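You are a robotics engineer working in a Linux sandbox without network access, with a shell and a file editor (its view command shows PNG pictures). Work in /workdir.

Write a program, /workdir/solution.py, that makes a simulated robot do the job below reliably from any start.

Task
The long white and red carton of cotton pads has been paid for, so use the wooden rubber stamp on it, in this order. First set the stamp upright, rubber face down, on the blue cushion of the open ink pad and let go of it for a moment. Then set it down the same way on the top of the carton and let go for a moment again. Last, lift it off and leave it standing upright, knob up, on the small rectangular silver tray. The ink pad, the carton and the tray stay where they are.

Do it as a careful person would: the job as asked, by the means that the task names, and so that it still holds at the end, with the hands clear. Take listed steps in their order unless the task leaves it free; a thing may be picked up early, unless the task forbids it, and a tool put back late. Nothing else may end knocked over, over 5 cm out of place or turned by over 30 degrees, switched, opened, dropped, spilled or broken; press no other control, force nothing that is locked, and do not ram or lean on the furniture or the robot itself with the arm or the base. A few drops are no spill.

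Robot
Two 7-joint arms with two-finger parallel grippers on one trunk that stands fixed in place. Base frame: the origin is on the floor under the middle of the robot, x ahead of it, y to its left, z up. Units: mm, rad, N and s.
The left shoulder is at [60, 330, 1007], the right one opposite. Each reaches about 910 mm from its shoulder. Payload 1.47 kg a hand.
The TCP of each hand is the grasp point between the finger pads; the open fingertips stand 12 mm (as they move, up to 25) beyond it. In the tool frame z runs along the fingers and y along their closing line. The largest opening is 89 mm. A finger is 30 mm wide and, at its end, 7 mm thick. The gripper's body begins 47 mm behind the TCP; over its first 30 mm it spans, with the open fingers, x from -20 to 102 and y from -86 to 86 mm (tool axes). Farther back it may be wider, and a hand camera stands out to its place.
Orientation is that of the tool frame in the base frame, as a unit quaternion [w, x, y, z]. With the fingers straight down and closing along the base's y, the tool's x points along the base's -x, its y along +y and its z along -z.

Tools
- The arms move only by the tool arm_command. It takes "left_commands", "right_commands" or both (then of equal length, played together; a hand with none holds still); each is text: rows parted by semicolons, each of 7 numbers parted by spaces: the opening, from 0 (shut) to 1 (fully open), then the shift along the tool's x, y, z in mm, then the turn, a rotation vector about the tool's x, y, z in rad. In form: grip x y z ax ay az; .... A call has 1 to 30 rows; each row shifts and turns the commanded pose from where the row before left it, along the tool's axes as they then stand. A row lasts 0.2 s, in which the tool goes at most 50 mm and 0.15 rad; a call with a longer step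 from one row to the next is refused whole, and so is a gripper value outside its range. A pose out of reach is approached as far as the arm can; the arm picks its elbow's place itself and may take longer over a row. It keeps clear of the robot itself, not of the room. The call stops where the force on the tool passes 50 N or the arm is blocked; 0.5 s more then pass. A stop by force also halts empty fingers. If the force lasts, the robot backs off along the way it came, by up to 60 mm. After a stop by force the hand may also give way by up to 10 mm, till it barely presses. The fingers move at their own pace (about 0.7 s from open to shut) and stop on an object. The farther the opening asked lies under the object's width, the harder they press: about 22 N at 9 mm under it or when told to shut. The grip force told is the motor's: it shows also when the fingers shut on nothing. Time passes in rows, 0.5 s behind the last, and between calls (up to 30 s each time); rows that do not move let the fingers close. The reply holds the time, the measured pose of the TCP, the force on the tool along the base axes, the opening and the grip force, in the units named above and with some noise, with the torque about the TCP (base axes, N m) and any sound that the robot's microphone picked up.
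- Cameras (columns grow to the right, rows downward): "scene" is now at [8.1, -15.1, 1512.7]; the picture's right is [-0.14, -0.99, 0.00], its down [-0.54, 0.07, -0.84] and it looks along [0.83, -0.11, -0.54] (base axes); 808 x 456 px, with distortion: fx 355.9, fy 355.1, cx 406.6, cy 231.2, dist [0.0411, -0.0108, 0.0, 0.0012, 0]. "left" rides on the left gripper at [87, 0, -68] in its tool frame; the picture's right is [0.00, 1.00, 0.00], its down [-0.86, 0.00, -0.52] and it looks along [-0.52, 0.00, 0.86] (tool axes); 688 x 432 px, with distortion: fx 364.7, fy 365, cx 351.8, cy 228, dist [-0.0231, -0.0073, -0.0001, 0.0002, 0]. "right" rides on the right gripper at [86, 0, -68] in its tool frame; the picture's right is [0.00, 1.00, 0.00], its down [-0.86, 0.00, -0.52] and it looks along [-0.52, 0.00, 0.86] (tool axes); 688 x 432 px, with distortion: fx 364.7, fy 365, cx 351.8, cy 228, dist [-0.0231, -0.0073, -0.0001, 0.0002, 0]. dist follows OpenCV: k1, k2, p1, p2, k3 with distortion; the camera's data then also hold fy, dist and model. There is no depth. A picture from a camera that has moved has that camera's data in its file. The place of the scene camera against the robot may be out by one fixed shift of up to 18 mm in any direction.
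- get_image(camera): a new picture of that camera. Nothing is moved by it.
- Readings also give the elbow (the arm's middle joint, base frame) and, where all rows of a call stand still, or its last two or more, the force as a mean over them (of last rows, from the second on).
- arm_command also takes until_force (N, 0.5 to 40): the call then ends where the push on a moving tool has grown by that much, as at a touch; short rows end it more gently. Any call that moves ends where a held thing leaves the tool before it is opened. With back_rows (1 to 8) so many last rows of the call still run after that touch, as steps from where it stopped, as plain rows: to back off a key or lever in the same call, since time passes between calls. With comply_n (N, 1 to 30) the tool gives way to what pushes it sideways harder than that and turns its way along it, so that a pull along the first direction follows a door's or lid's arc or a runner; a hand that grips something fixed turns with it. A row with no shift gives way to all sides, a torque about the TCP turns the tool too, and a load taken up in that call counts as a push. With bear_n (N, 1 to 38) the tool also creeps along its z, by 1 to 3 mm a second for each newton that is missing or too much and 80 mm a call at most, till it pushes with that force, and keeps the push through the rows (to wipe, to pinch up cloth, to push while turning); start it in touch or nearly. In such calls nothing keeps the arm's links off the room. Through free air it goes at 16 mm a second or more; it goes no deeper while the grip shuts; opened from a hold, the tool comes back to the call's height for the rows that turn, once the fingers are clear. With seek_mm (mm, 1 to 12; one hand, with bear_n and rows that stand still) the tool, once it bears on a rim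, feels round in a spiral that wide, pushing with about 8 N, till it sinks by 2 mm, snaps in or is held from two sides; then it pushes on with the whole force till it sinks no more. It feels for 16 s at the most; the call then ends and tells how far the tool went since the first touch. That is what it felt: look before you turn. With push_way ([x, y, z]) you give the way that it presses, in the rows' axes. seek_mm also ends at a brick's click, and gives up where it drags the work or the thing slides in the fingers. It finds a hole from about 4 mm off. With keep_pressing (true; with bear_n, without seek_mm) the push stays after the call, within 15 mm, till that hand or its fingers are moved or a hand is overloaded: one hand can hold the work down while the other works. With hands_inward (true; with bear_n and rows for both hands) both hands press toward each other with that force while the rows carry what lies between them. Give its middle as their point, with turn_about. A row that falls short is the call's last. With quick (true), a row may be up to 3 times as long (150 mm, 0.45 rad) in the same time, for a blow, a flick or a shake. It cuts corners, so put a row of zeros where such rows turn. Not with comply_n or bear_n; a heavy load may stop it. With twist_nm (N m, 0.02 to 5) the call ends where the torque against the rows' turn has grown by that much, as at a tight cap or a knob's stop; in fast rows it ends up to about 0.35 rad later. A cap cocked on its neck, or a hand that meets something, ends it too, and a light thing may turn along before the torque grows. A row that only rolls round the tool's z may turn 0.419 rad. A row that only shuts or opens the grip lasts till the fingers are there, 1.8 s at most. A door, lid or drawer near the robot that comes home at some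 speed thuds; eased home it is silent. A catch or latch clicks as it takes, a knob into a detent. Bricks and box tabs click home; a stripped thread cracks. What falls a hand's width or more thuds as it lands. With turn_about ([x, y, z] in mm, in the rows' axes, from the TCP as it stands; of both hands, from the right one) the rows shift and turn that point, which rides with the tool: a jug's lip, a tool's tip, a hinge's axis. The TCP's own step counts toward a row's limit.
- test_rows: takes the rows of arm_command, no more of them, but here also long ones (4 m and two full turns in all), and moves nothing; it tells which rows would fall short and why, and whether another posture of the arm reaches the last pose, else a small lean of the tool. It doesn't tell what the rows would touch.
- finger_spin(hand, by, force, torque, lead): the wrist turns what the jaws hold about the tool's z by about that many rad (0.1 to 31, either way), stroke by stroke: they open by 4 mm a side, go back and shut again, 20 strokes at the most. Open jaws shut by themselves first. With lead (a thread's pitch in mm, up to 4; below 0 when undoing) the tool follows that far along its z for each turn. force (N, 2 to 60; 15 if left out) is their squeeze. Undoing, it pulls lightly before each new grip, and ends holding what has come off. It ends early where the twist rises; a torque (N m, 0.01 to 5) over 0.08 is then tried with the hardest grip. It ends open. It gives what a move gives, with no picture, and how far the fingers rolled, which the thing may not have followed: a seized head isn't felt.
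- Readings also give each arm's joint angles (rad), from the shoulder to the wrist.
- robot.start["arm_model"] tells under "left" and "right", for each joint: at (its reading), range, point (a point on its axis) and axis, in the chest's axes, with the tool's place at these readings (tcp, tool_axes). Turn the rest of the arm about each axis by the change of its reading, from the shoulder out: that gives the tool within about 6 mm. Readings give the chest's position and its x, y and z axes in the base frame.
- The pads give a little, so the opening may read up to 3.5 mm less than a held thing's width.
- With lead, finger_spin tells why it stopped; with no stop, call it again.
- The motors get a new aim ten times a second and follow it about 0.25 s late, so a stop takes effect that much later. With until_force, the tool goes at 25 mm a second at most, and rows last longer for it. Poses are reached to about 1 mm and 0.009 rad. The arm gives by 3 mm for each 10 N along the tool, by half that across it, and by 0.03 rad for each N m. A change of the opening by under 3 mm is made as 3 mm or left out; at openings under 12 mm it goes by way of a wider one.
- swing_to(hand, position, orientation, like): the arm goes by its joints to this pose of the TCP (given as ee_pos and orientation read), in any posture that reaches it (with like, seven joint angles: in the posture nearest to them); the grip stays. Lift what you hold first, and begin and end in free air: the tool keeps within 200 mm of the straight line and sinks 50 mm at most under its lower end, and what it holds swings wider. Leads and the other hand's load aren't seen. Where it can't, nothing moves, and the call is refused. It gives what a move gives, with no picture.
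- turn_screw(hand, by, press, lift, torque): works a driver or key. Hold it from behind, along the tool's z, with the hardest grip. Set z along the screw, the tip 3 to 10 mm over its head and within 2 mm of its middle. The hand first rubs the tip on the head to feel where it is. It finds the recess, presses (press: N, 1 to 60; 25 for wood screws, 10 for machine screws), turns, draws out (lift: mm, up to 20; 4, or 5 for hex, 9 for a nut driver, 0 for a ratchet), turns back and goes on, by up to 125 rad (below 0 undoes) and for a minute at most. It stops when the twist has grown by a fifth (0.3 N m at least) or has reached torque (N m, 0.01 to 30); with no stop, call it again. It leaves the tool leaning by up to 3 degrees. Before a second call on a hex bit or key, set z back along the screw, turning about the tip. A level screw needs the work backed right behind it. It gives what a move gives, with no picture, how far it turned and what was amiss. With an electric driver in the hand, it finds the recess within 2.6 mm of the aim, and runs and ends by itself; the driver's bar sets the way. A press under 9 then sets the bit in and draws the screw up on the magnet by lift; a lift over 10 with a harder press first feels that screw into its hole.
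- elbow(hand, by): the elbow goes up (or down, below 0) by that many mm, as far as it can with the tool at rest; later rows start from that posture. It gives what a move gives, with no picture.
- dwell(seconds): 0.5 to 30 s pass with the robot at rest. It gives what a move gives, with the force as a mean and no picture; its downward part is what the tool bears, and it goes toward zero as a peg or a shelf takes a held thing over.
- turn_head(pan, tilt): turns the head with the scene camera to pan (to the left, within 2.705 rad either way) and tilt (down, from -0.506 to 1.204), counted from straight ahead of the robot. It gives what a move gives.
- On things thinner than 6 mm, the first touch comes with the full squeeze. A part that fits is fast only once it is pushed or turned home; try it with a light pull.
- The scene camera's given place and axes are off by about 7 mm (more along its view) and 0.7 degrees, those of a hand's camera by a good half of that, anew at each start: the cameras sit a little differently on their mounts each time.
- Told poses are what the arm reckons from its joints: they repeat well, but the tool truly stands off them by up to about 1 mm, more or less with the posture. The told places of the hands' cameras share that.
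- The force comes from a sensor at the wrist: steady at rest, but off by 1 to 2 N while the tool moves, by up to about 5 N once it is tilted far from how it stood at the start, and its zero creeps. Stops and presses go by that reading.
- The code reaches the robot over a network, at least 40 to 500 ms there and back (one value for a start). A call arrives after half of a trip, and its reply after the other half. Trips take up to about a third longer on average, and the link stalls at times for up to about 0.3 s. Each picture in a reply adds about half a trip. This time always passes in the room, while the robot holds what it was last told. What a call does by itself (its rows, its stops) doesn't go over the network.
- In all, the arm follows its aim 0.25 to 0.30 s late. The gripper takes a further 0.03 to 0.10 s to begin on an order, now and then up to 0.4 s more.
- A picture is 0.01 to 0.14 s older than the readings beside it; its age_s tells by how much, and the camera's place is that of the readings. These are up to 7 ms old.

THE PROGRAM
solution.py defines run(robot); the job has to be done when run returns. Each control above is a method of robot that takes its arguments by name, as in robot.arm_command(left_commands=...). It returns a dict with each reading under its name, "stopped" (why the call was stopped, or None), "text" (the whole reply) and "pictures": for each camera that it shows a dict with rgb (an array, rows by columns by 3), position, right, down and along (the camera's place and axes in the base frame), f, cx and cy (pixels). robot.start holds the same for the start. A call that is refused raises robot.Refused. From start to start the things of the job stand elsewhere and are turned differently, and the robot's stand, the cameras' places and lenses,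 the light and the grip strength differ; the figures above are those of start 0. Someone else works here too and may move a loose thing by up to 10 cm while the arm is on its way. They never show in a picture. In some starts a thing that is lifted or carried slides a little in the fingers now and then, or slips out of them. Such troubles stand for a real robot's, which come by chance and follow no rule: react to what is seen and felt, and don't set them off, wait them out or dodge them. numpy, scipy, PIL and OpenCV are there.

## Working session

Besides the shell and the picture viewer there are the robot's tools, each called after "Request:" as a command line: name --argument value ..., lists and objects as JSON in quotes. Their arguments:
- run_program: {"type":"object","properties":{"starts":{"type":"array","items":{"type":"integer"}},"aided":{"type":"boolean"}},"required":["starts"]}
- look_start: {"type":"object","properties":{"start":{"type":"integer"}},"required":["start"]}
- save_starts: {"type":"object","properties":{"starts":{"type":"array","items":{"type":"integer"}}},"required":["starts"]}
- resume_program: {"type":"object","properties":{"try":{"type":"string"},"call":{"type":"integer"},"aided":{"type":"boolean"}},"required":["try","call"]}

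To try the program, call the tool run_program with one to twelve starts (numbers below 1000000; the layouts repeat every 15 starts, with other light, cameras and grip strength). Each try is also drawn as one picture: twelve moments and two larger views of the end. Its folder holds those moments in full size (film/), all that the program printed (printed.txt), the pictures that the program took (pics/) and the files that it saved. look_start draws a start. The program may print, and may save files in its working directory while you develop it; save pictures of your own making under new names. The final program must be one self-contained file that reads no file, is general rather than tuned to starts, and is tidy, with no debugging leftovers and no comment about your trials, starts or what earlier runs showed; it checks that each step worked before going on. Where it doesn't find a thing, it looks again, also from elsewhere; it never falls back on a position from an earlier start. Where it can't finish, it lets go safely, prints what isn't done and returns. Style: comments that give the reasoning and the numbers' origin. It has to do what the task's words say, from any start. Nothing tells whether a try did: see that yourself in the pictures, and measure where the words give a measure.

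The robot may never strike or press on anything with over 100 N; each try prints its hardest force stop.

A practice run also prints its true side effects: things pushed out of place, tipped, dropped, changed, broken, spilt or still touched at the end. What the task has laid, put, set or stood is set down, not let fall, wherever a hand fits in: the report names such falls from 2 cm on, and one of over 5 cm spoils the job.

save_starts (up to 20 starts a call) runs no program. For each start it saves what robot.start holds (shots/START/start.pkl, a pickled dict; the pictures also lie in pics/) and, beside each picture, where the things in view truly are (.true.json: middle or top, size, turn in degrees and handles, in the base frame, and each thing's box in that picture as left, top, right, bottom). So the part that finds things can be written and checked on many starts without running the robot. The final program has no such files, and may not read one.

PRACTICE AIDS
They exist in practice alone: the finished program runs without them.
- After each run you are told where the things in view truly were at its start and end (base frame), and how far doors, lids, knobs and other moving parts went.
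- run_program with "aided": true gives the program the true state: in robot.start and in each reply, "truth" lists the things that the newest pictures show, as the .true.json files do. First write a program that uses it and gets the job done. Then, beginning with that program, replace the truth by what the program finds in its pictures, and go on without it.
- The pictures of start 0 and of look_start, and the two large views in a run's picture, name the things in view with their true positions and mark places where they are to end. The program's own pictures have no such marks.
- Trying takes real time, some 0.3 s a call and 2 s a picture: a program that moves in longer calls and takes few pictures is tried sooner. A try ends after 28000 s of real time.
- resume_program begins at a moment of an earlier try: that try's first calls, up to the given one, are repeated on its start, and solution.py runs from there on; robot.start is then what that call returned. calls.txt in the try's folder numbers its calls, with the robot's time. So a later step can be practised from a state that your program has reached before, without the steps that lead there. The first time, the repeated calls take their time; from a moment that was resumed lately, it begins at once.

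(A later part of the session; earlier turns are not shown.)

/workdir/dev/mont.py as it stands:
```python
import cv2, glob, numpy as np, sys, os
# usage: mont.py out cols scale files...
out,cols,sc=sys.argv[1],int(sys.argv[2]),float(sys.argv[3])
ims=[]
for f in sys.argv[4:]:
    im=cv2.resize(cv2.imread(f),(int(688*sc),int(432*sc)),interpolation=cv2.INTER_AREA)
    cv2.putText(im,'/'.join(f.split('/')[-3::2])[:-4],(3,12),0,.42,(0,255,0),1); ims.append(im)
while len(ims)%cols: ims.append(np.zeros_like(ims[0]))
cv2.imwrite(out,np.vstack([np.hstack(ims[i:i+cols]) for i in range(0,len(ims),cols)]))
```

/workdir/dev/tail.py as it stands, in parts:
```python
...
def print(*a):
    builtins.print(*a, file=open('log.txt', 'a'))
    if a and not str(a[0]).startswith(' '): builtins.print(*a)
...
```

```bash
cd /workdir; short(){ grep -v "can_follow\| arm_c1 " $1 | grep -v "^ *[0-9.]* [lr] " | sed 's/, (.ink pa.*//' | cut -c1-170; }; short runs/011_start7/log.txt | head -48; echo; short runs/011_start2/log.txt | head -32
```

```text
  PLAN {'leg': 2, 'share': 0.597058334049901, 'a': np.float64(-0.5), 'b': np.float64(0.5)}
   pic 3 stand_on [('rubber', [596.0, 13.0, 839.0], -38.0, 0)
   pic 4 stand_on [('rubber', [596.0, 13.0, 839.0], -38.0, 0)
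   pic 5 stand_on [('rubber', [596.0, 13.0, 839.0], -38.0, 0)
   pic 6 stand_on [('rubber', [596.0, 13.0, 839.0], -38.0, 0)
     mount_shift [-6.3, 0.0, 6.9] 0.3s
     mount_shift [3.1, -0.9, 0.1] 0.2s
     table_height 805.073138948248 1.2s
     find_place ('pad', 4, ([661.3, 286.4, 814.9], 'yaw', 108.2, 'lean', 0.0), 1.0) 2.1s
     find_place ('carton', 4, ([626.0, -148.8, 864.0], 'yaw', -38.8, 'lean', 0.0), 0.94) 2.1s
     find_place ('tray', 4, ([666.7, 451.8, 805.2], 'yaw', 171.0, 'lean', 0.0), 1.03) 2.0s
     find_stamp (4, ([595.9, 18.4, 875.6], 'yaw', 142.1, 'lean', 0.0), 0.19) 3.7s
     find_stamp (4, ([862.3, -519.6, 835.6], 'yaw', 100.7, 'lean', 118.9), 0.31) 8.2s
     table_front (541.0144930694818, np.float64(801.3711923098422)) 0.0s
  TAKE right cost 20.5 tilt 42/52 roll -41/15 goal ([641.0, 120.0, 817.3], 'yaw', -140.0, 'lean', 107.8)
   pic 7 take [('rubber', [596.0, 13.0, 839.0], -38.0, 0)
     find_stamp (1, ([868.6, -532.8, 812.7], 'yaw', -79.0, 'lean', 99.3), 0.19) 0.7s
     accept ([868.6, -532.8, 812.7], 'yaw', -79.0, 'lean', 99.3) 0.19 0.19
The stamp is not where it was expected.
   pic 8 search_nearby [('rubber', [596.0, 13.0, 839.0], -38.0, 0)
   pic 9 search_nearby [('rubber', [596.0, 13.0, 839.0], -38.0, 0)
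     find_stamp (2, ([876.0, -559.8, 809.5], 'yaw', -61.9, 'lean', 107.2), 0.2) 1.6s
     find_stamp (1, ([875.5, -546.6, 796.7], 'yaw', -81.8, 'lean', 120.5), 0.2) 1.1s
     find_stamp (1, ([873.2, -534.8, 813.4], 'yaw', 83.1, 'lean', 126.6), 0.29) 0.8s
   pic 10 stand_on [('rubber', [596.0, 13.0, 839.0], -38.0, 0)
   pic 11 stand_on [('rubber', [596.0, 13.0, 839.0], -38.0, 0)
   pic 12 stand_on [('rubber', [596.0, 13.0, 839.0], -38.0, 0)
   pic 13 stand_on [('rubber', [596.0, 13.0, 839.0], -38.0, 0)
     find_stamp (4, ([855.6, -498.4, 859.4], 'yaw', 86.2, 'lean', 18.3), 0.25) 3.1s
  TAKE right cost 2.7 tilt 45/27 roll 2/-11 goal ([641.0, 60.0, 863.4], 'yaw', 120.0, 'lean', 0.0)
   pic 14 take [('rubber', [596.0, 13.0, 839.0], -38.0, 0)
     find_stamp (1, ([863.8, -530.2, 828.0], 'yaw', 46.9, 'lean', 94.9), 0.19) 0.8s
     accept ([863.8, -530.2, 828.0], 'yaw', 46.9, 'lean', 94.9) 0.19 0.19
The stamp is not where it was expected.
   pic 15 search_nearby [('rubber', [596.0, 13.0, 839.0], -38.0, 0)
   pic 16 search_nearby [('rubber', [596.0, 13.0, 839.0], -38.0, 0)
     find_stamp (2, ([876.5, -561.0, 803.4], 'yaw', -60.0, 'lean', 108.2), 0.21) 1.9s
     find_stamp (1, ([875.7, -561.7, 815.4], 'yaw', -84.5, 'lean', 136.5), 0.25) 0.9s
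     find_stamp (1, ([870.2, -533.5, 817.1], 'yaw', 80.6, 'lean', 121.5), 0.27) 0.9s
   pic 17 stand_on [('rubber', [596.0, 13.0, 839.0], -38.0, 0)
   pic 18 stand_on [('rubber', [596.0, 13.0, 839.0], -38.0, 0)
   pic 19 stand_on [('rubber', [596.0, 13.0, 839.0], -38.0, 0)
   pic 20 stand_on [('rubber', [596.0, 13.0, 839.0], -38.0, 0)
     find_stamp (4, ([595.6, 18.2, 875.2], 'yaw', 141.3, 'lean', 0.0), 0.18) 3.2s
     find_stamp (4, ([856.4, -505.4, 852.6], 'yaw', 10.7, 'lean', 90.5), 0.27) 6.1s
No grip gets the stamp to the ink pad.
   pic 21 search_nearby [('rubber', [596.0, 13.0, 839.0], -38.0, 0)
   pic 22 search_nearby [('rubber', [596.0, 13.0, 839.0], -38.0, 0)

  PLAN {'leg': 3, 'share': 0.6162944747872813, 'a': np.float64(0.5), 'b': np.float64(0.5)}
   pic 3 stand_on [('rubber', [541.0, 25.0, 839.0], 146.0, 0)
   pic 4 stand_on [('rubber', [541.0, 25.0, 839.0], 146.0, 0)
   pic 5 stand_on [('rubber', [541.0, 25.0, 839.0], 146.0, 0)
   pic 6 stand_on [('rubber', [541.0, 25.0, 839.0], 146.0, 0)
     mount_shift [-2.5, -2.4, -0.7] 0.2s
     mount_shift [-1.0, -2.8, -2.7] 0.2s
     table_height 809.4440466641645 1.2s
     find_place ('pad', 4, ([556.7, 208.5, 814.5], 'yaw', 76.2, 'lean', 0.0), 0.91) 2.2s
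     find_place ('carton', 4, ([720.5, -111.9, 870.2], 'yaw', -90.1, 'lean', 0.0), 0.85) 2.1s
     find_place ('tray', 4, ([681.8, 519.9, 807.0], 'yaw', 97.6, 'lean', 0.0), 1.03) 1.9s
     find_stamp (4, ([547.3, 44.1, 858.4], 'yaw', 145.4, 'lean', 18.2), 0.23) 3.1s
     find_stamp (4, ([827.4, -507.4, 815.7], 'yaw', 56.8, 'lean', 77.6), 0.27) 7.2s
     table_front (493.67190589250424, np.float64(803.8954443857692)) 0.0s
No grip gets the stamp to the ink pad.
   pic 7 search_nearby [('rubber', [541.0, 25.0, 839.0], 146.0, 0)
   pic 8 search_nearby [('rubber', [541.0, 25.0, 839.0], 146.0, 0)
     find_stamp (2, ([844.5, -736.7, 863.9], 'yaw', 69.7, 'lean', 10.9), 0.21) 1.8s
     find_stamp (1, ([845.7, -741.2, 857.7], 'yaw', 79.5, 'lean', 13.1), 0.23) 0.8s
     find_stamp (1, ([825.9, -502.8, 837.2], 'yaw', -83.0, 'lean', 119.3), 0.19) 1.0s
   pic 9 stand_on [('rubber', [541.0, 25.0, 839.0], 146.0, 0)
   pic 10 stand_on [('rubber', [541.0, 25.0, 839.0], 146.0, 0)
   pic 11 stand_on [('rubber', [541.0, 25.0, 839.0], 146.0, 0)
   pic 12 stand_on [('rubber', [541.0, 25.0, 839.0], 146.0, 0)
     find_stamp (4, ([545.8, 42.2, 860.1], 'yaw', 146.2, 'lean', 15.4), 0.21) 3.2s
     find_stamp (4, ([568.6, -15.1, 849.1], 'yaw', 93.6, 'lean', 98.4), 0.31) 7.1s
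  TAKE left cost 6.4 tilt 22/76 roll 38/-3 goal ([556.7, 208.5, 879.9], 'yaw', 76.2, 'lean', 0.0)
   pic 13 take [('rubber', [541.0, 25.0, 839.0], 146.0, 0)
     find_stamp (1, ([539.2, 23.0, 859.5], 'yaw', 141.8, 'lean', 0.0), 0.42) 0.9s
     accept ([539.2, 23.0, 859.5], 'yaw', 141.8, 'lean', 0.0) 0.42 0.42
The stamp has moved.
  TAKE left cost 1.8 tilt 15/15 roll 43/-30 goal ([556.7, 208.5, 879.9], 'yaw', 87.6, 'lean', 0.0)
```

```bash
cd /workdir; python3 dev/mont.py pics/m.png 2 1 $(ls runs/011_start7/pics/*_{right,left}.png | sort | sed -n '3,6p' )
```

```text
(no output)
```

View /workdir/pics/m.png

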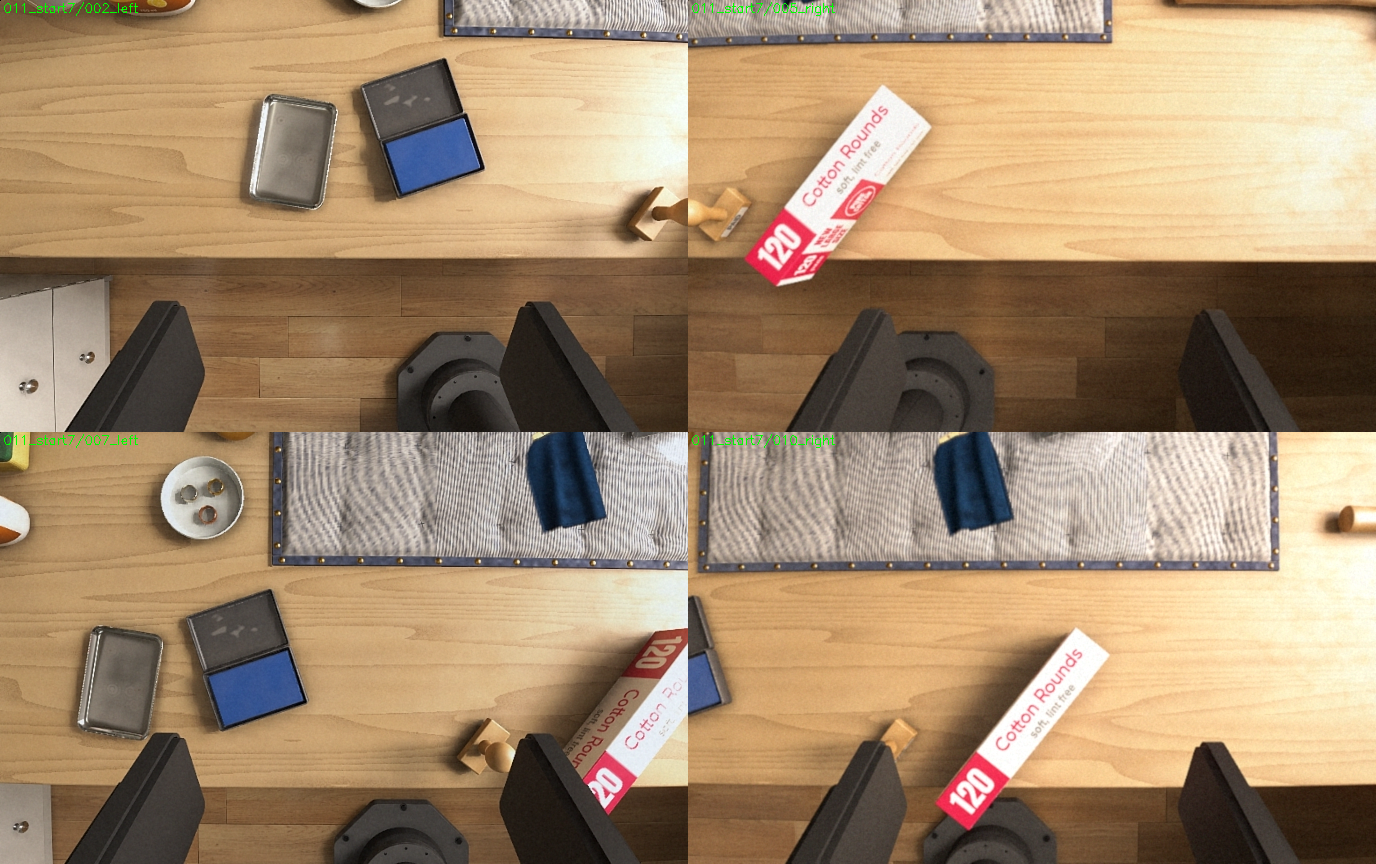

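```bash
cd /workdir; short(){ grep -v "can_follow\| arm_c1 " $1 | grep -v "^ *[0-9.]* [lr] " | sed 's/, (.ink pa.*//' | cut -c1-170; }; head -1 runs/011_start11/log.txt;  grep -n "DROP\|slipped" -B3 -A6 runs/011_start11/log.txt | sed 's/, (.ink pa.*//'| cut -c1-220; echo;  short runs/011_start14/log.txt | sed -n '1p;14,90p'
```

```text
  PLAN {'leg': 3, 'share': 0.30946298004684614, 'a': np.float64(0.5), 'b': np.float64(0.5)}
88-   107.6 r arm_c3  p=[767.9, -313.1, 947.6] h-11 t38 F=[0.6, -0.3, -0.7] w=30.4 g=25.8 q=[0.04, 0.48, -0.02, 1.73, -0.43, 0.32, 0.59] 
89-     can_follow 22 True
90-   109.8 r arm_c6  p=[736.2, -175.5, 952.0] h5 t30 F=[0.1, 0.0, -0.5] w=30.4 g=26.0 q=[0.04, 0.46, 0.22, 1.68, -0.35, 0.51, 0.4] 
91:  PRACTICE DROP at [736.0, -176.0, 952.0]
92-   112.5 r arm_c6  p=[736.6, -175.4, 966.0] h25 t64 F=[0.2, -0.2, -0.6] w=30.4 g=26.1 q=[-0.77, 0.81, 1.05, 2.01, -0.27, -0.27, -0.17] 
93-   114.9 r arm_c1  p=[736.5, -174.3, 966.5] h25 t65 F=[0.3, -0.2, -0.4] w=0.0 g=21.1 q=[-0.76, 0.81, 1.04, 2.01, -0.27, -0.28, -0.17] ['heard: thud, thud']
94:The stamp has slipped out of the right hand.
95-   116.2 r arm_c1  p=[736.5, -174.4, 966.6] h25 t65 F=[0.2, -0.1, -0.4] w=62.1 g=0.1 q=[-0.76, 0.81, 1.04, 2.01, -0.27, -0.28, -0.17] 
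96-   117.9 r arm_c5  p=[670.0, -221.7, 1015.3] h25 t65 F=[0.3, -0.1, -0.3] w=62.1 g=0.0 q=[-1.22, 0.7, 1.37, 2.27, -0.36, -0.22, -0.1] 
97-   120.5 r swing1  p=[666.3, -243.8, 1036.7] h0 t31 F=[0.2, 0.1, -0.2] w=62.1 g=0.1 q=[0.1, 0.09, 0.06, 1.94, -0.16, 0.57, 0.26] 
98-   pic 19 search_nearby [('rubber', [626.0, -859.0, 39.0], -125.0, 0)
99-   122.1 r swing1  p=[666.2, -103.5, 1035.9] h0 t31 F=[-0.3, -0.2, -0.8] w=62.1 g=0.0 q=[0.3, 0.23, 0.12, 1.74, -0.37, 0.7, 0.64] 
100-   pic 20 search_nearby [('rubber', [626.0, -859.0, 39.0], -125.0, 0)

  PLAN {'leg': 1, 'share': 0.4613915745121863, 'a': np.float64(0.5), 'b': np.float64(-0.5)}
  TAKE right cost 0.5 tilt 15/15 roll -5/4 goal ([538.9, -130.1, 876.0], 'yaw', -172.7, 'lean', 0.0)
   pic 7 take [('rubber', [660.0, -169.0, 839.0], 171.0, 0)
     find_stamp (1, ([660.1, -169.5, 861.9], 'yaw', 171.1, 'lean', 0.0), 0.35) 1.3s
     accept ([660.1, -169.5, 861.9], 'yaw', 171.1, 'lean', 0.0) 0.35 0.35
   pic 8 take [('rubber', [660.0, -169.0, 839.0], 171.0, 0)
     accept ([660.1, -169.2, 862.4], 'yaw', 171.0, 'lean', 0.0) 0.37 0.34
  PRACTICE DROP at [619.0, -155.0, 905.0]
The stamp has slipped out of the right hand.
   pic 9 search_nearby [('rubber', [624.0, -96.0, 819.0], 157.0, 100)
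   pic 10 search_nearby [('rubber', [624.0, -96.0, 819.0], 157.0, 100)
     find_stamp (2, ([631.7, -76.4, 816.4], 'yaw', 155.6, 'lean', 101.8), 0.73) 3.5s
  TAKE right cost 8.6 tilt 22/80 roll 45/47 goal ([538.9, -130.1, 876.0], 'yaw', 175.8, 'lean', 0.0)
   pic 11 take [('rubber', [624.0, -96.0, 819.0], 157.0, 100)
     find_stamp (1, ([600.7, -117.2, 801.7], 'yaw', 17.9, 'lean', 93.5), 0.23) 0.8s
     accept ([600.7, -117.2, 801.7], 'yaw', 17.9, 'lean', 93.5) 0.23 0.23
The stamp is not where it was expected.
   pic 12 search_nearby [('rubber', [624.0, -96.0, 819.0], 157.0, 100)
   pic 13 search_nearby [('rubber', [624.0, -96.0, 819.0], 157.0, 100)
     find_stamp (2, ([631.7, -76.4, 813.6], 'yaw', 156.2, 'lean', 103.3), 0.74) 2.9s
  TAKE right cost 12.1 tilt 28/76 roll 56/46 goal ([538.9, -130.1, 876.0], 'yaw', 175.8, 'lean', 0.0)
   pic 14 take [('rubber', [624.0, -96.0, 819.0], 157.0, 100)
     find_stamp (1, ([600.2, -138.5, 804.7], 'yaw', 51.5, 'lean', 107.8), 0.27) 1.0s
     accept ([600.2, -138.5, 804.7], 'yaw', 51.5, 'lean', 107.8) 0.27 0.27
The stamp is not where it was expected.
   pic 15 search_nearby [('rubber', [624.0, -96.0, 819.0], 157.0, 100)
   pic 16 search_nearby [('rubber', [624.0, -96.0, 819.0], 157.0, 100)
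     find_stamp (2, ([631.5, -76.7, 813.7], 'yaw', 155.5, 'lean', 103.7), 0.73) 2.9s
  TAKE right cost 11.7 tilt 28/76 roll 55/47 goal ([538.9, -130.1, 876.0], 'yaw', 175.8, 'lean', 0.0)
   pic 17 take [('rubber', [624.0, -96.0, 819.0], 157.0, 100)
     find_stamp (1, ([600.8, -135.7, 808.7], 'yaw', 69.7, 'lean', 113.5), 0.3) 1.1s
     accept ([600.8, -135.7, 808.7], 'yaw', 69.7, 'lean', 113.5) 0.3 0.3
The stamp is not where it was expected.
   pic 18 search_nearby [('rubber', [624.0, -96.0, 819.0], 157.0, 100)
   pic 19 search_nearby [('rubber', [624.0, -96.0, 819.0], 157.0, 100)
     find_stamp (2, ([631.5, -77.1, 815.4], 'yaw', 155.3, 'lean', 103.6), 0.74) 3.0s
  TAKE right cost 12.6 tilt 22/82 roll 45/50 goal ([538.9, -130.1, 876.0], 'yaw', 175.8, 'lean', 0.0)
   pic 20 take [('rubber', [624.0, -96.0, 819.0], 157.0, 100)
     find_stamp (1, ([597.4, -123.3, 816.1], 'yaw', 75.1, 'lean', 107.8), 0.27) 1.1s
     accept ([597.4, -123.3, 816.1], 'yaw', 75.1, 'lean', 107.8) 0.27 0.27
The stamp is not where it was expected.
   pic 21 search_nearby [('rubber', [624.0, -96.0, 819.0], 157.0, 100)
   pic 22 search_nearby [('rubber', [624.0, -96.0, 819.0], 157.0, 100)
     find_stamp (2, ([631.6, -76.7, 814.8], 'yaw', 155.7, 'lean', 103.4), 0.74) 2.8s
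  TAKE right cost 12.1 tilt 28/76 roll 55/46 goal ([538.9, -130.1, 876.0], 'yaw', 175.8, 'lean', 0.0)
   pic 23 take [('rubber', [624.0, -96.0, 819.0], 157.0, 100)
     find_stamp (1, ([601.5, -124.5, 820.3], 'yaw', 55.7, 'lean', 107.8), 0.24) 1.0s
     accept ([601.5, -124.5, 820.3], 'yaw', 55.7, 'lean', 107.8) 0.24 0.24
The stamp is not where it was expected.
   pic 24 search_nearby [('rubber', [624.0, -96.0, 819.0], 157.0, 100)
   pic 25 search_nearby [('rubber', [624.0, -96.0, 819.0], 157.0, 100)
     find_stamp (2, ([631.9, -76.8, 813.7], 'yaw', 156.0, 'lean', 103.3), 0.74) 3.0s
  TAKE right cost 12.8 tilt 22/81 roll 46/48 goal ([538.9, -130.1, 876.0], 'yaw', 175.8, 'lean', 0.0)
   pic 26 take [('rubber', [624.0, -96.0, 819.0], 157.0, 100)
     find_stamp (1, ([599.0, -119.1, 823.7], 'yaw', 26.9, 'lean', 107.8), 0.21) 0.8s
     accept ([599.0, -119.1, 823.7], 'yaw', 26.9, 'lean', 107.8) 0.21 0.21
The stamp is not where it was expected.
   pic 27 search_nearby [('rubber', [624.0, -96.0, 819.0], 157.0, 100)
   pic 28 search_nearby [('rubber', [624.0, -96.0, 819.0], 157.0, 100)
     find_stamp (2, ([631.7, -76.4, 813.1], 'yaw', 156.2, 'lean', 103.2), 0.73) 2.9s
  TAKE right cost 11.0 tilt 28/76 roll 56/47 goal ([538.9, -130.1, 876.0], 'yaw', 175.8, 'lean', 0.0)
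   pic 29 take [('rubber', [624.0, -96.0, 819.0], 157.0, 100)
     find_stamp (1, ([600.9, -136.9, 807.2], 'yaw', 70.7, 'lean', 114.0), 0.29) 0.9s
     accept ([600.9, -136.9, 807.2], 'yaw', 70.7, 'lean', 114.0) 0.29 0.29
The stamp is not where it was expected.
   pic 30 search_nearby [('rubber', [624.0, -96.0, 819.0], 157.0, 100)
   pic 31 search_nearby [('rubber', [624.0, -96.0, 819.0], 157.0, 100)
     find_stamp (2, ([631.7, -76.8, 815.4], 'yaw', 155.4, 'lean', 103.5), 0.74) 2.7s
  TAKE left cost 13.5 tilt 28/76 roll 114/-45 goal ([538.9, -130.1, 876.0], 'yaw', 18.7, 'lean', 0.0)
   pic 32 take [('rubber', [624.0, -96.0, 819.0], 157.0, 100)
     find_stamp (1, ([630.4, -80.3, 810.9], 'yaw', 155.6, 'lean', 99.9), 0.72) 0.9s
     accept ([630.4, -80.3, 810.9], 'yaw', 155.6, 'lean', 99.9) 0.72 0.72
   pic 33 take [('rubber', [624.0, -96.0, 819.0], 157.0, 100)
     accept ([631.5, -75.4, 817.5], 'yaw', 156.4, 'lean', 98.2) 0.76 0.73
   pic 34 look_aside [('rubber', [624.0, -96.0, 819.0], 158.0, 100)
   pic 35 look_aside [('rubber', [666.0, -37.0, 937.0], 7.0, 47)
     refit pad True 1.01 [-1.1, -1.4, 0.0] [537.8, -131.5, 814.0]
   pic 36 check_standing [('rubber', [537.0, -132.0, 853.0], 18.0, 0)
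```

```bash
cd /workdir; python3 dev/mont.py pics/m.png 3 0.7 $(ls runs/011_start14/pics/*_{right,left}.png | sort | sed -n '9,17p' )
```

```text
(no output)
```

View /workdir/pics/m.png

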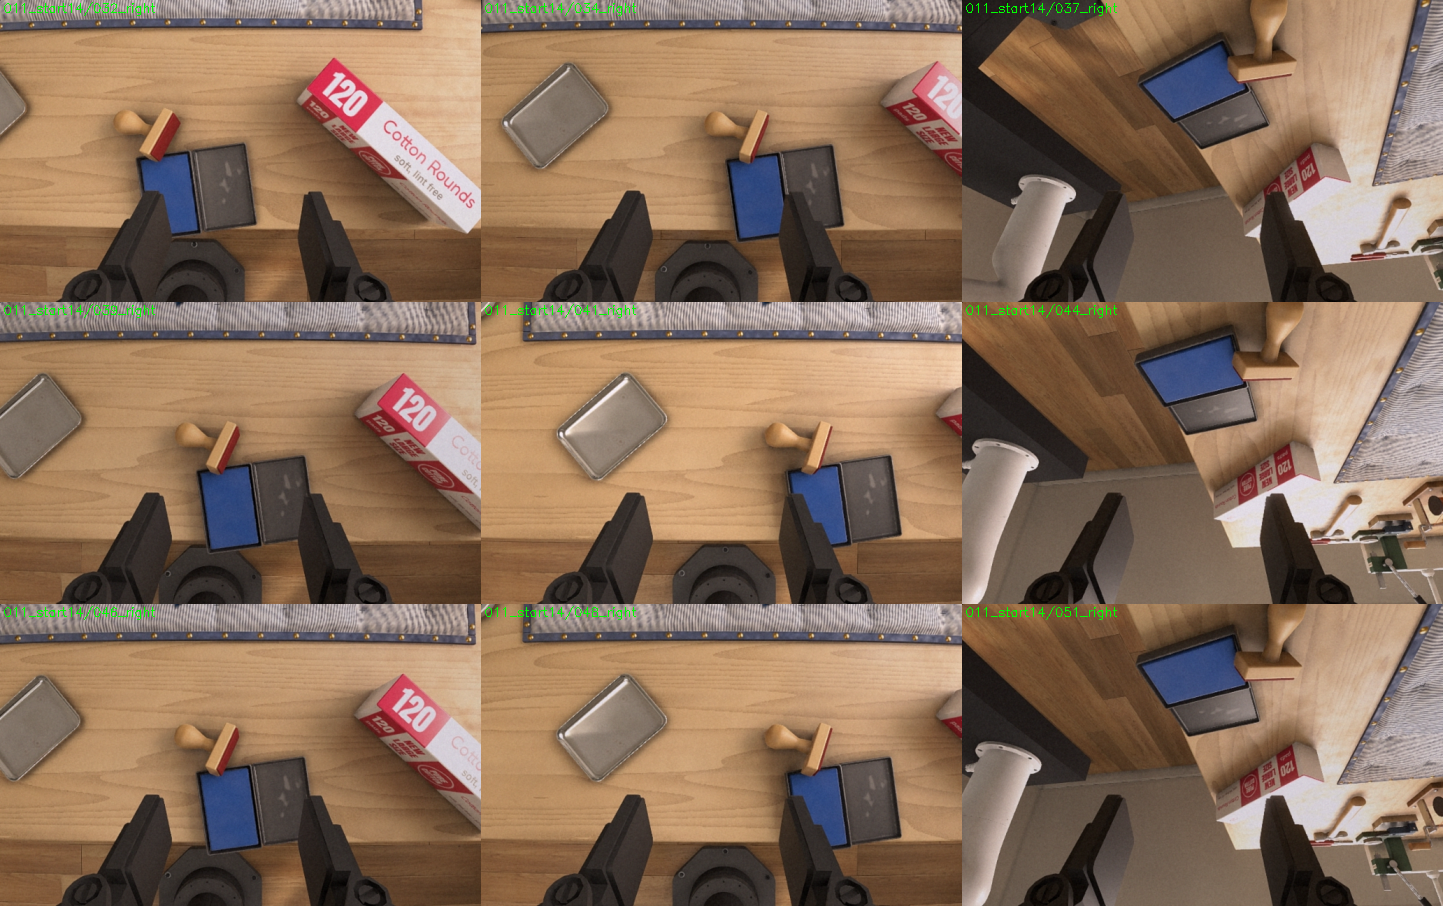

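```bash
cd /workdir; ls runs | tr '\n' ' '; echo; for f in $(grep -l "left the tool\|PRACTICE DROP" runs/*/log.txt); do echo "== $f front $(grep -o 'table_front ([0-9]*' $f | head -1)"; grep -A12 "left the tool\|PRACTICE DROP" $f | grep "left the tool\|PRACTICE\|pic " | sed 's/, (.ink pa.*//; s/F=.*//' | cut -c1-120 | awk '/pic/{if(!p)print; p=1; next}{p=0;print}'; done; grep -l "left the tool" runs/00*/printed.txt runs/00*/calls.txt
```

```text
002_start6 003_start6 004_start6 005_start0 005_start1 005_start2 005_start3 005_start4 005_start5 005_start7 005_start8 006_start1 007_start10 007_start11 007_start12 007_start13 007_start14 007_start20 007_start21 007_start22 007_start23 007_start9 008_start9 009_start6 009_start9 010_start0 010_start1 010_start10 010_start12 010_start3 010_start4 010_start5 010_start6 011_start11 011_start13 011_start14 011_start2 011_start7 011_start8 
== runs/007_start20/log.txt front 
  33.2 go right stop=stopped in row 15 (right hand): the held thing left the tool; the commanded pose is now the measure
   pic right see pad [('rubber ', [630.0, -259.0, 816.0], -21.0, 89)
== runs/007_start21/log.txt front 
  28.5 go right stop=stopped in row 5 (right hand): the held thing left the tool; the commanded pose is now the measured
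   pic right see pad [('rubber ', [680.0, -312.0, 816.0], 87.0, 89)
== runs/007_start9/log.txt front 
  40.0 go right stop=stopped in row 4 (right hand): the held thing left the tool; the commanded pose is now the measured
   pic right held [('rubber ', [697.0, -167.0, 841.0], -112.0, 4)
  70.9 go right stop=stopped in row 4 (right hand): the held thing left the tool; the commanded pose is now the measured
   pic right held [('rubber ', [699.0, -166.0, 839.0], -113.0, 0)
== runs/010_start4/log.txt front table_front (591
    71.7 r arm_c27  p=[720.7, -341.5, 949.9] h16 t30 
   pic 14 search_nearby [('rubber', [650.0, -205.0, 822.0], 134.0, 108)
   456.4 r arm_c26  p=[656.0, -218.9, 878.1] h132 t14 
   pic 72 search_nearby [('rubber', [683.0, -288.0, 839.0], -91.0, 0)
== runs/010_start5/log.txt front table_front (540
    80.2 r arm_c28  p=[672.2, -412.0, 952.0] h-24 t15 
   pic 14 search_nearby [('rubber', [682.0, -455.0, 822.0], 91.0, 108)
   142.5 r arm_c30  p=[670.2, -415.2, 925.1] h-31 t0 
   pic 20 search_nearby [('rubber', [670.0, -387.0, 839.0], -44.0, 0)
== runs/011_start11/log.txt front table_front (589
  PRACTICE DROP at [736.0, -176.0, 952.0]
   pic 19 search_nearby [('rubber', [626.0, -859.0, 39.0], -125.0, 0)
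== runs/011_start13/log.txt front table_front (540
  PRACTICE DROP at [670.0, -115.0, 908.0]
   pic 9 search_nearby [('rubber', [598.0, -196.0, 816.0], -82.0, 89)
== runs/011_start14/log.txt front table_front (489
  PRACTICE DROP at [619.0, -155.0, 905.0]
   pic 9 search_nearby [('rubber', [624.0, -96.0, 819.0], 157.0, 100)
== runs/011_start2/log.txt front table_front (493
  PRACTICE DROP at [696.0, 272.0, 913.0]
   pic 26 search_nearby [('rubber', [679.0, 170.0, 819.0], -152.0, 99)
== runs/011_start8/log.txt front table_front (489
  PRACTICE DROP at [620.0, -173.0, 905.0]
   pic 9 search_nearby [('rubber', [714.0, -98.0, 820.0], 119.0, 102)
runs/005_start3/printed.txt
runs/005_start4/printed.txt
runs/005_start5/printed.txt
runs/005_start7/printed.txt
runs/005_start8/printed.txt
```

View /workdir/runs/011_start11/film.png

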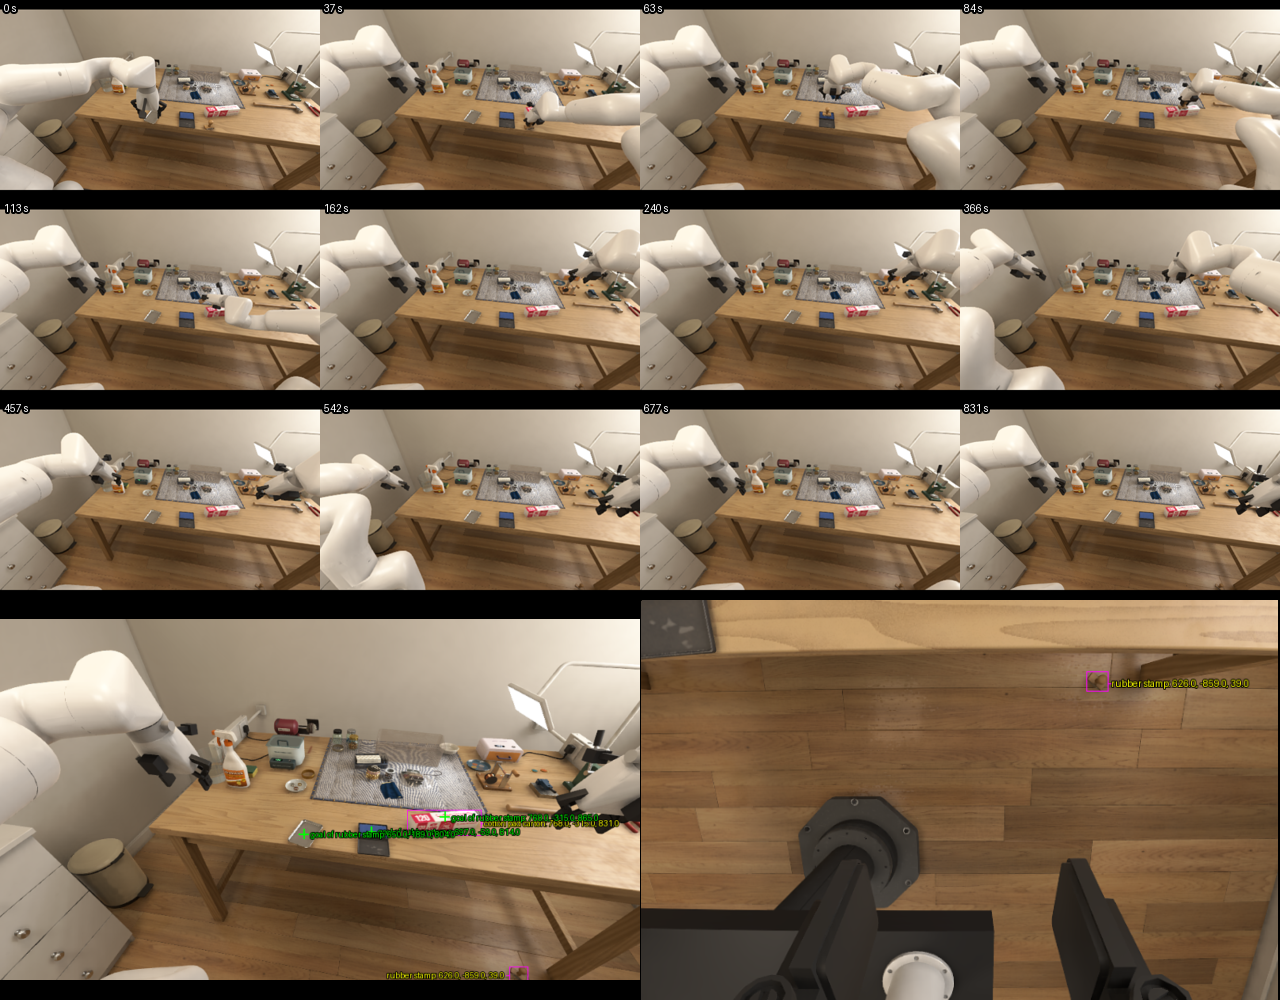

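```bash
cd /workdir; cat > dev/ratings.py <<'E'
import glob,re,ast,sys,numpy as np,collections
D=collections.defaultdict(list)
for f in sorted(sum([glob.glob(p+'/log.txt') for p in sys.argv[1:]],[])):
    truth=None;tag=None
    for l in open(f):
        if l.startswith('   pic'):
            tag=l.split()[2]; m=re.search(r"\('rubber', (\[.*?\]), (\S+), (\S+)\)",l); 
            if m: truth=np.array(ast.literal_eval(m.group(1))); tl=m.group(3)
        m=re.match(r"\s+find_stamp \((\d+), \((\[.*?\]), 'yaw', (\S+), 'lean', (\S+)\), (\S+)\)",l)
        a=re.match(r"\s+accept \((\[.*?\]), 'yaw', (\S+), 'lean', (\S+)\) (\S+) (\S+)",l)
        if m: p,lean,r,k=np.array(ast.literal_eval(m.group(2))),float(m.group(4)),float(m.group(5)),tag+m.group(1)
        elif a: p,lean,r,k=np.array(ast.literal_eval(a.group(1))),float(a.group(3)),float(a.group(5)),'accept'
        else: continue
        ok=truth is not None and abs(np.linalg.norm(p-truth)-23)<14 and (lean<45)==(float(tl)<45)
        D[k,'stand' if lean<45 else 'lie',bool(ok)].append(r)
for k in sorted(D):
    v=np.sort(D[k]); print(k,len(v),'low',v[:5],'high',v[-5:])
E
python3 dev/ratings.py 'runs/009*' 'runs/01*'; cat dev/t23.py | head -40; cat dev/layouts.py | head -30
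```

```text
('accept', 'lie', False) 17 low [0.15 0.16 0.19 0.19 0.19] high [0.27 0.27 0.27 0.29 0.3 ]
('accept', 'lie', True) 29 low [0.21 0.23 0.24 0.46 0.5 ] high [0.69 0.69 0.71 0.72 0.73]
('accept', 'stand', False) 4 low [0.16 0.22 0.24 0.3 ] high [0.16 0.22 0.24 0.3 ]
('accept', 'stand', True) 145 low [0.34 0.34 0.35 0.36 0.36] high [0.62 0.62 0.64 0.7  0.76]
('check_standing2', 'stand', True) 44 low [0.45 0.45 0.45 0.45 0.45] high [0.59 0.62 0.67 0.71 0.75]
('search_nearby1', 'lie', False) 61 low [0.16 0.18 0.18 0.19 0.19] high [0.3  0.31 0.32 0.33 0.35]
('search_nearby1', 'stand', False) 13 low [0.17 0.21 0.21 0.21 0.22] high [0.23 0.25 0.26 0.32 0.35]
('search_nearby2', 'lie', False) 28 low [0.11 0.14 0.14 0.15 0.15] high [0.21 0.21 0.21 0.21 0.23]
('search_nearby2', 'lie', True) 13 low [0.49 0.5  0.54 0.63 0.68] high [0.74 0.74 0.74 0.74 0.74]
('search_nearby2', 'stand', False) 9 low [0.12 0.12 0.13 0.13 0.17] high [0.17 0.18 0.21 0.22 0.25]
('search_nearby2', 'stand', True) 2 low [0.48 0.54] high [0.48 0.54]
('stand_on4', 'lie', False) 18 low [0.19 0.2  0.22 0.27 0.27] high [0.34 0.36 0.36 0.36 0.39]
('stand_on4', 'stand', False) 44 low [0.17 0.17 0.18 0.18 0.19] high [0.26 0.26 0.27 0.27 0.28]
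('stand_on4', 'stand', True) 20 low [0.18 0.19 0.19 0.19 0.21] high [0.45 0.45 0.46 0.47 0.53]
('take1', 'lie', False) 17 low [0.15 0.16 0.19 0.19 0.19] high [0.27 0.27 0.27 0.29 0.3 ]
('take1', 'lie', True) 16 low [0.21 0.23 0.24 0.46 0.58] high [0.69 0.69 0.69 0.71 0.72]
('take1', 'stand', False) 4 low [0.16 0.22 0.24 0.3 ] high [0.16 0.22 0.24 0.3 ]
('take1', 'stand', True) 51 low [0.35 0.36 0.37 0.4  0.41] high [0.55 0.56 0.58 0.59 0.7 ]
exec(open('/workdir/dev/lib.py').read())
runs={}
for m in items(tags=['survey']): runs.setdefault(m['run'],[]).append(m)
for r,ms in runs.items():
    t=time.time()
    pics=[pic_of(m) for m in ms]; T={}
    for m in ms: T.update(m['T'])
    tab=table_height([(pics[0],pics[2]),(pics[1],pics[3])]); out=[]
    for n in FACE:
        P,ra=find_place(pics,n,tab); e=P.p-true_face({'T':T},n).p
        out.append(f"{n} {e.round(1)} {ra:.2f}")
    S,ra=find_stamp(pics,[tab],ways=(STANDING,)); e=S.p-true_stamp({'T':T}).p
    print(r[4:],tab,*out,'stamp',e.round(1),round(ra,2),f'{time.time()-t:.0f}s')
exec(open('/workdir/dev/lib.py').read())
LAY={}
for m in items(tags=['survey']):
    k=int(m['run'].split('start')[1])
    if k>=15: continue
    LAY.setdefault(k,{}).update({n:t for n,t in m['T'].items() if n not in LAY.get(k,{})})
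if __name__=='__main__':
    for k in sorted(LAY):
        print(k,{n:(t.get('top',t.get('centre')),t['yaw']) for n,t in LAY[k].items()})
```

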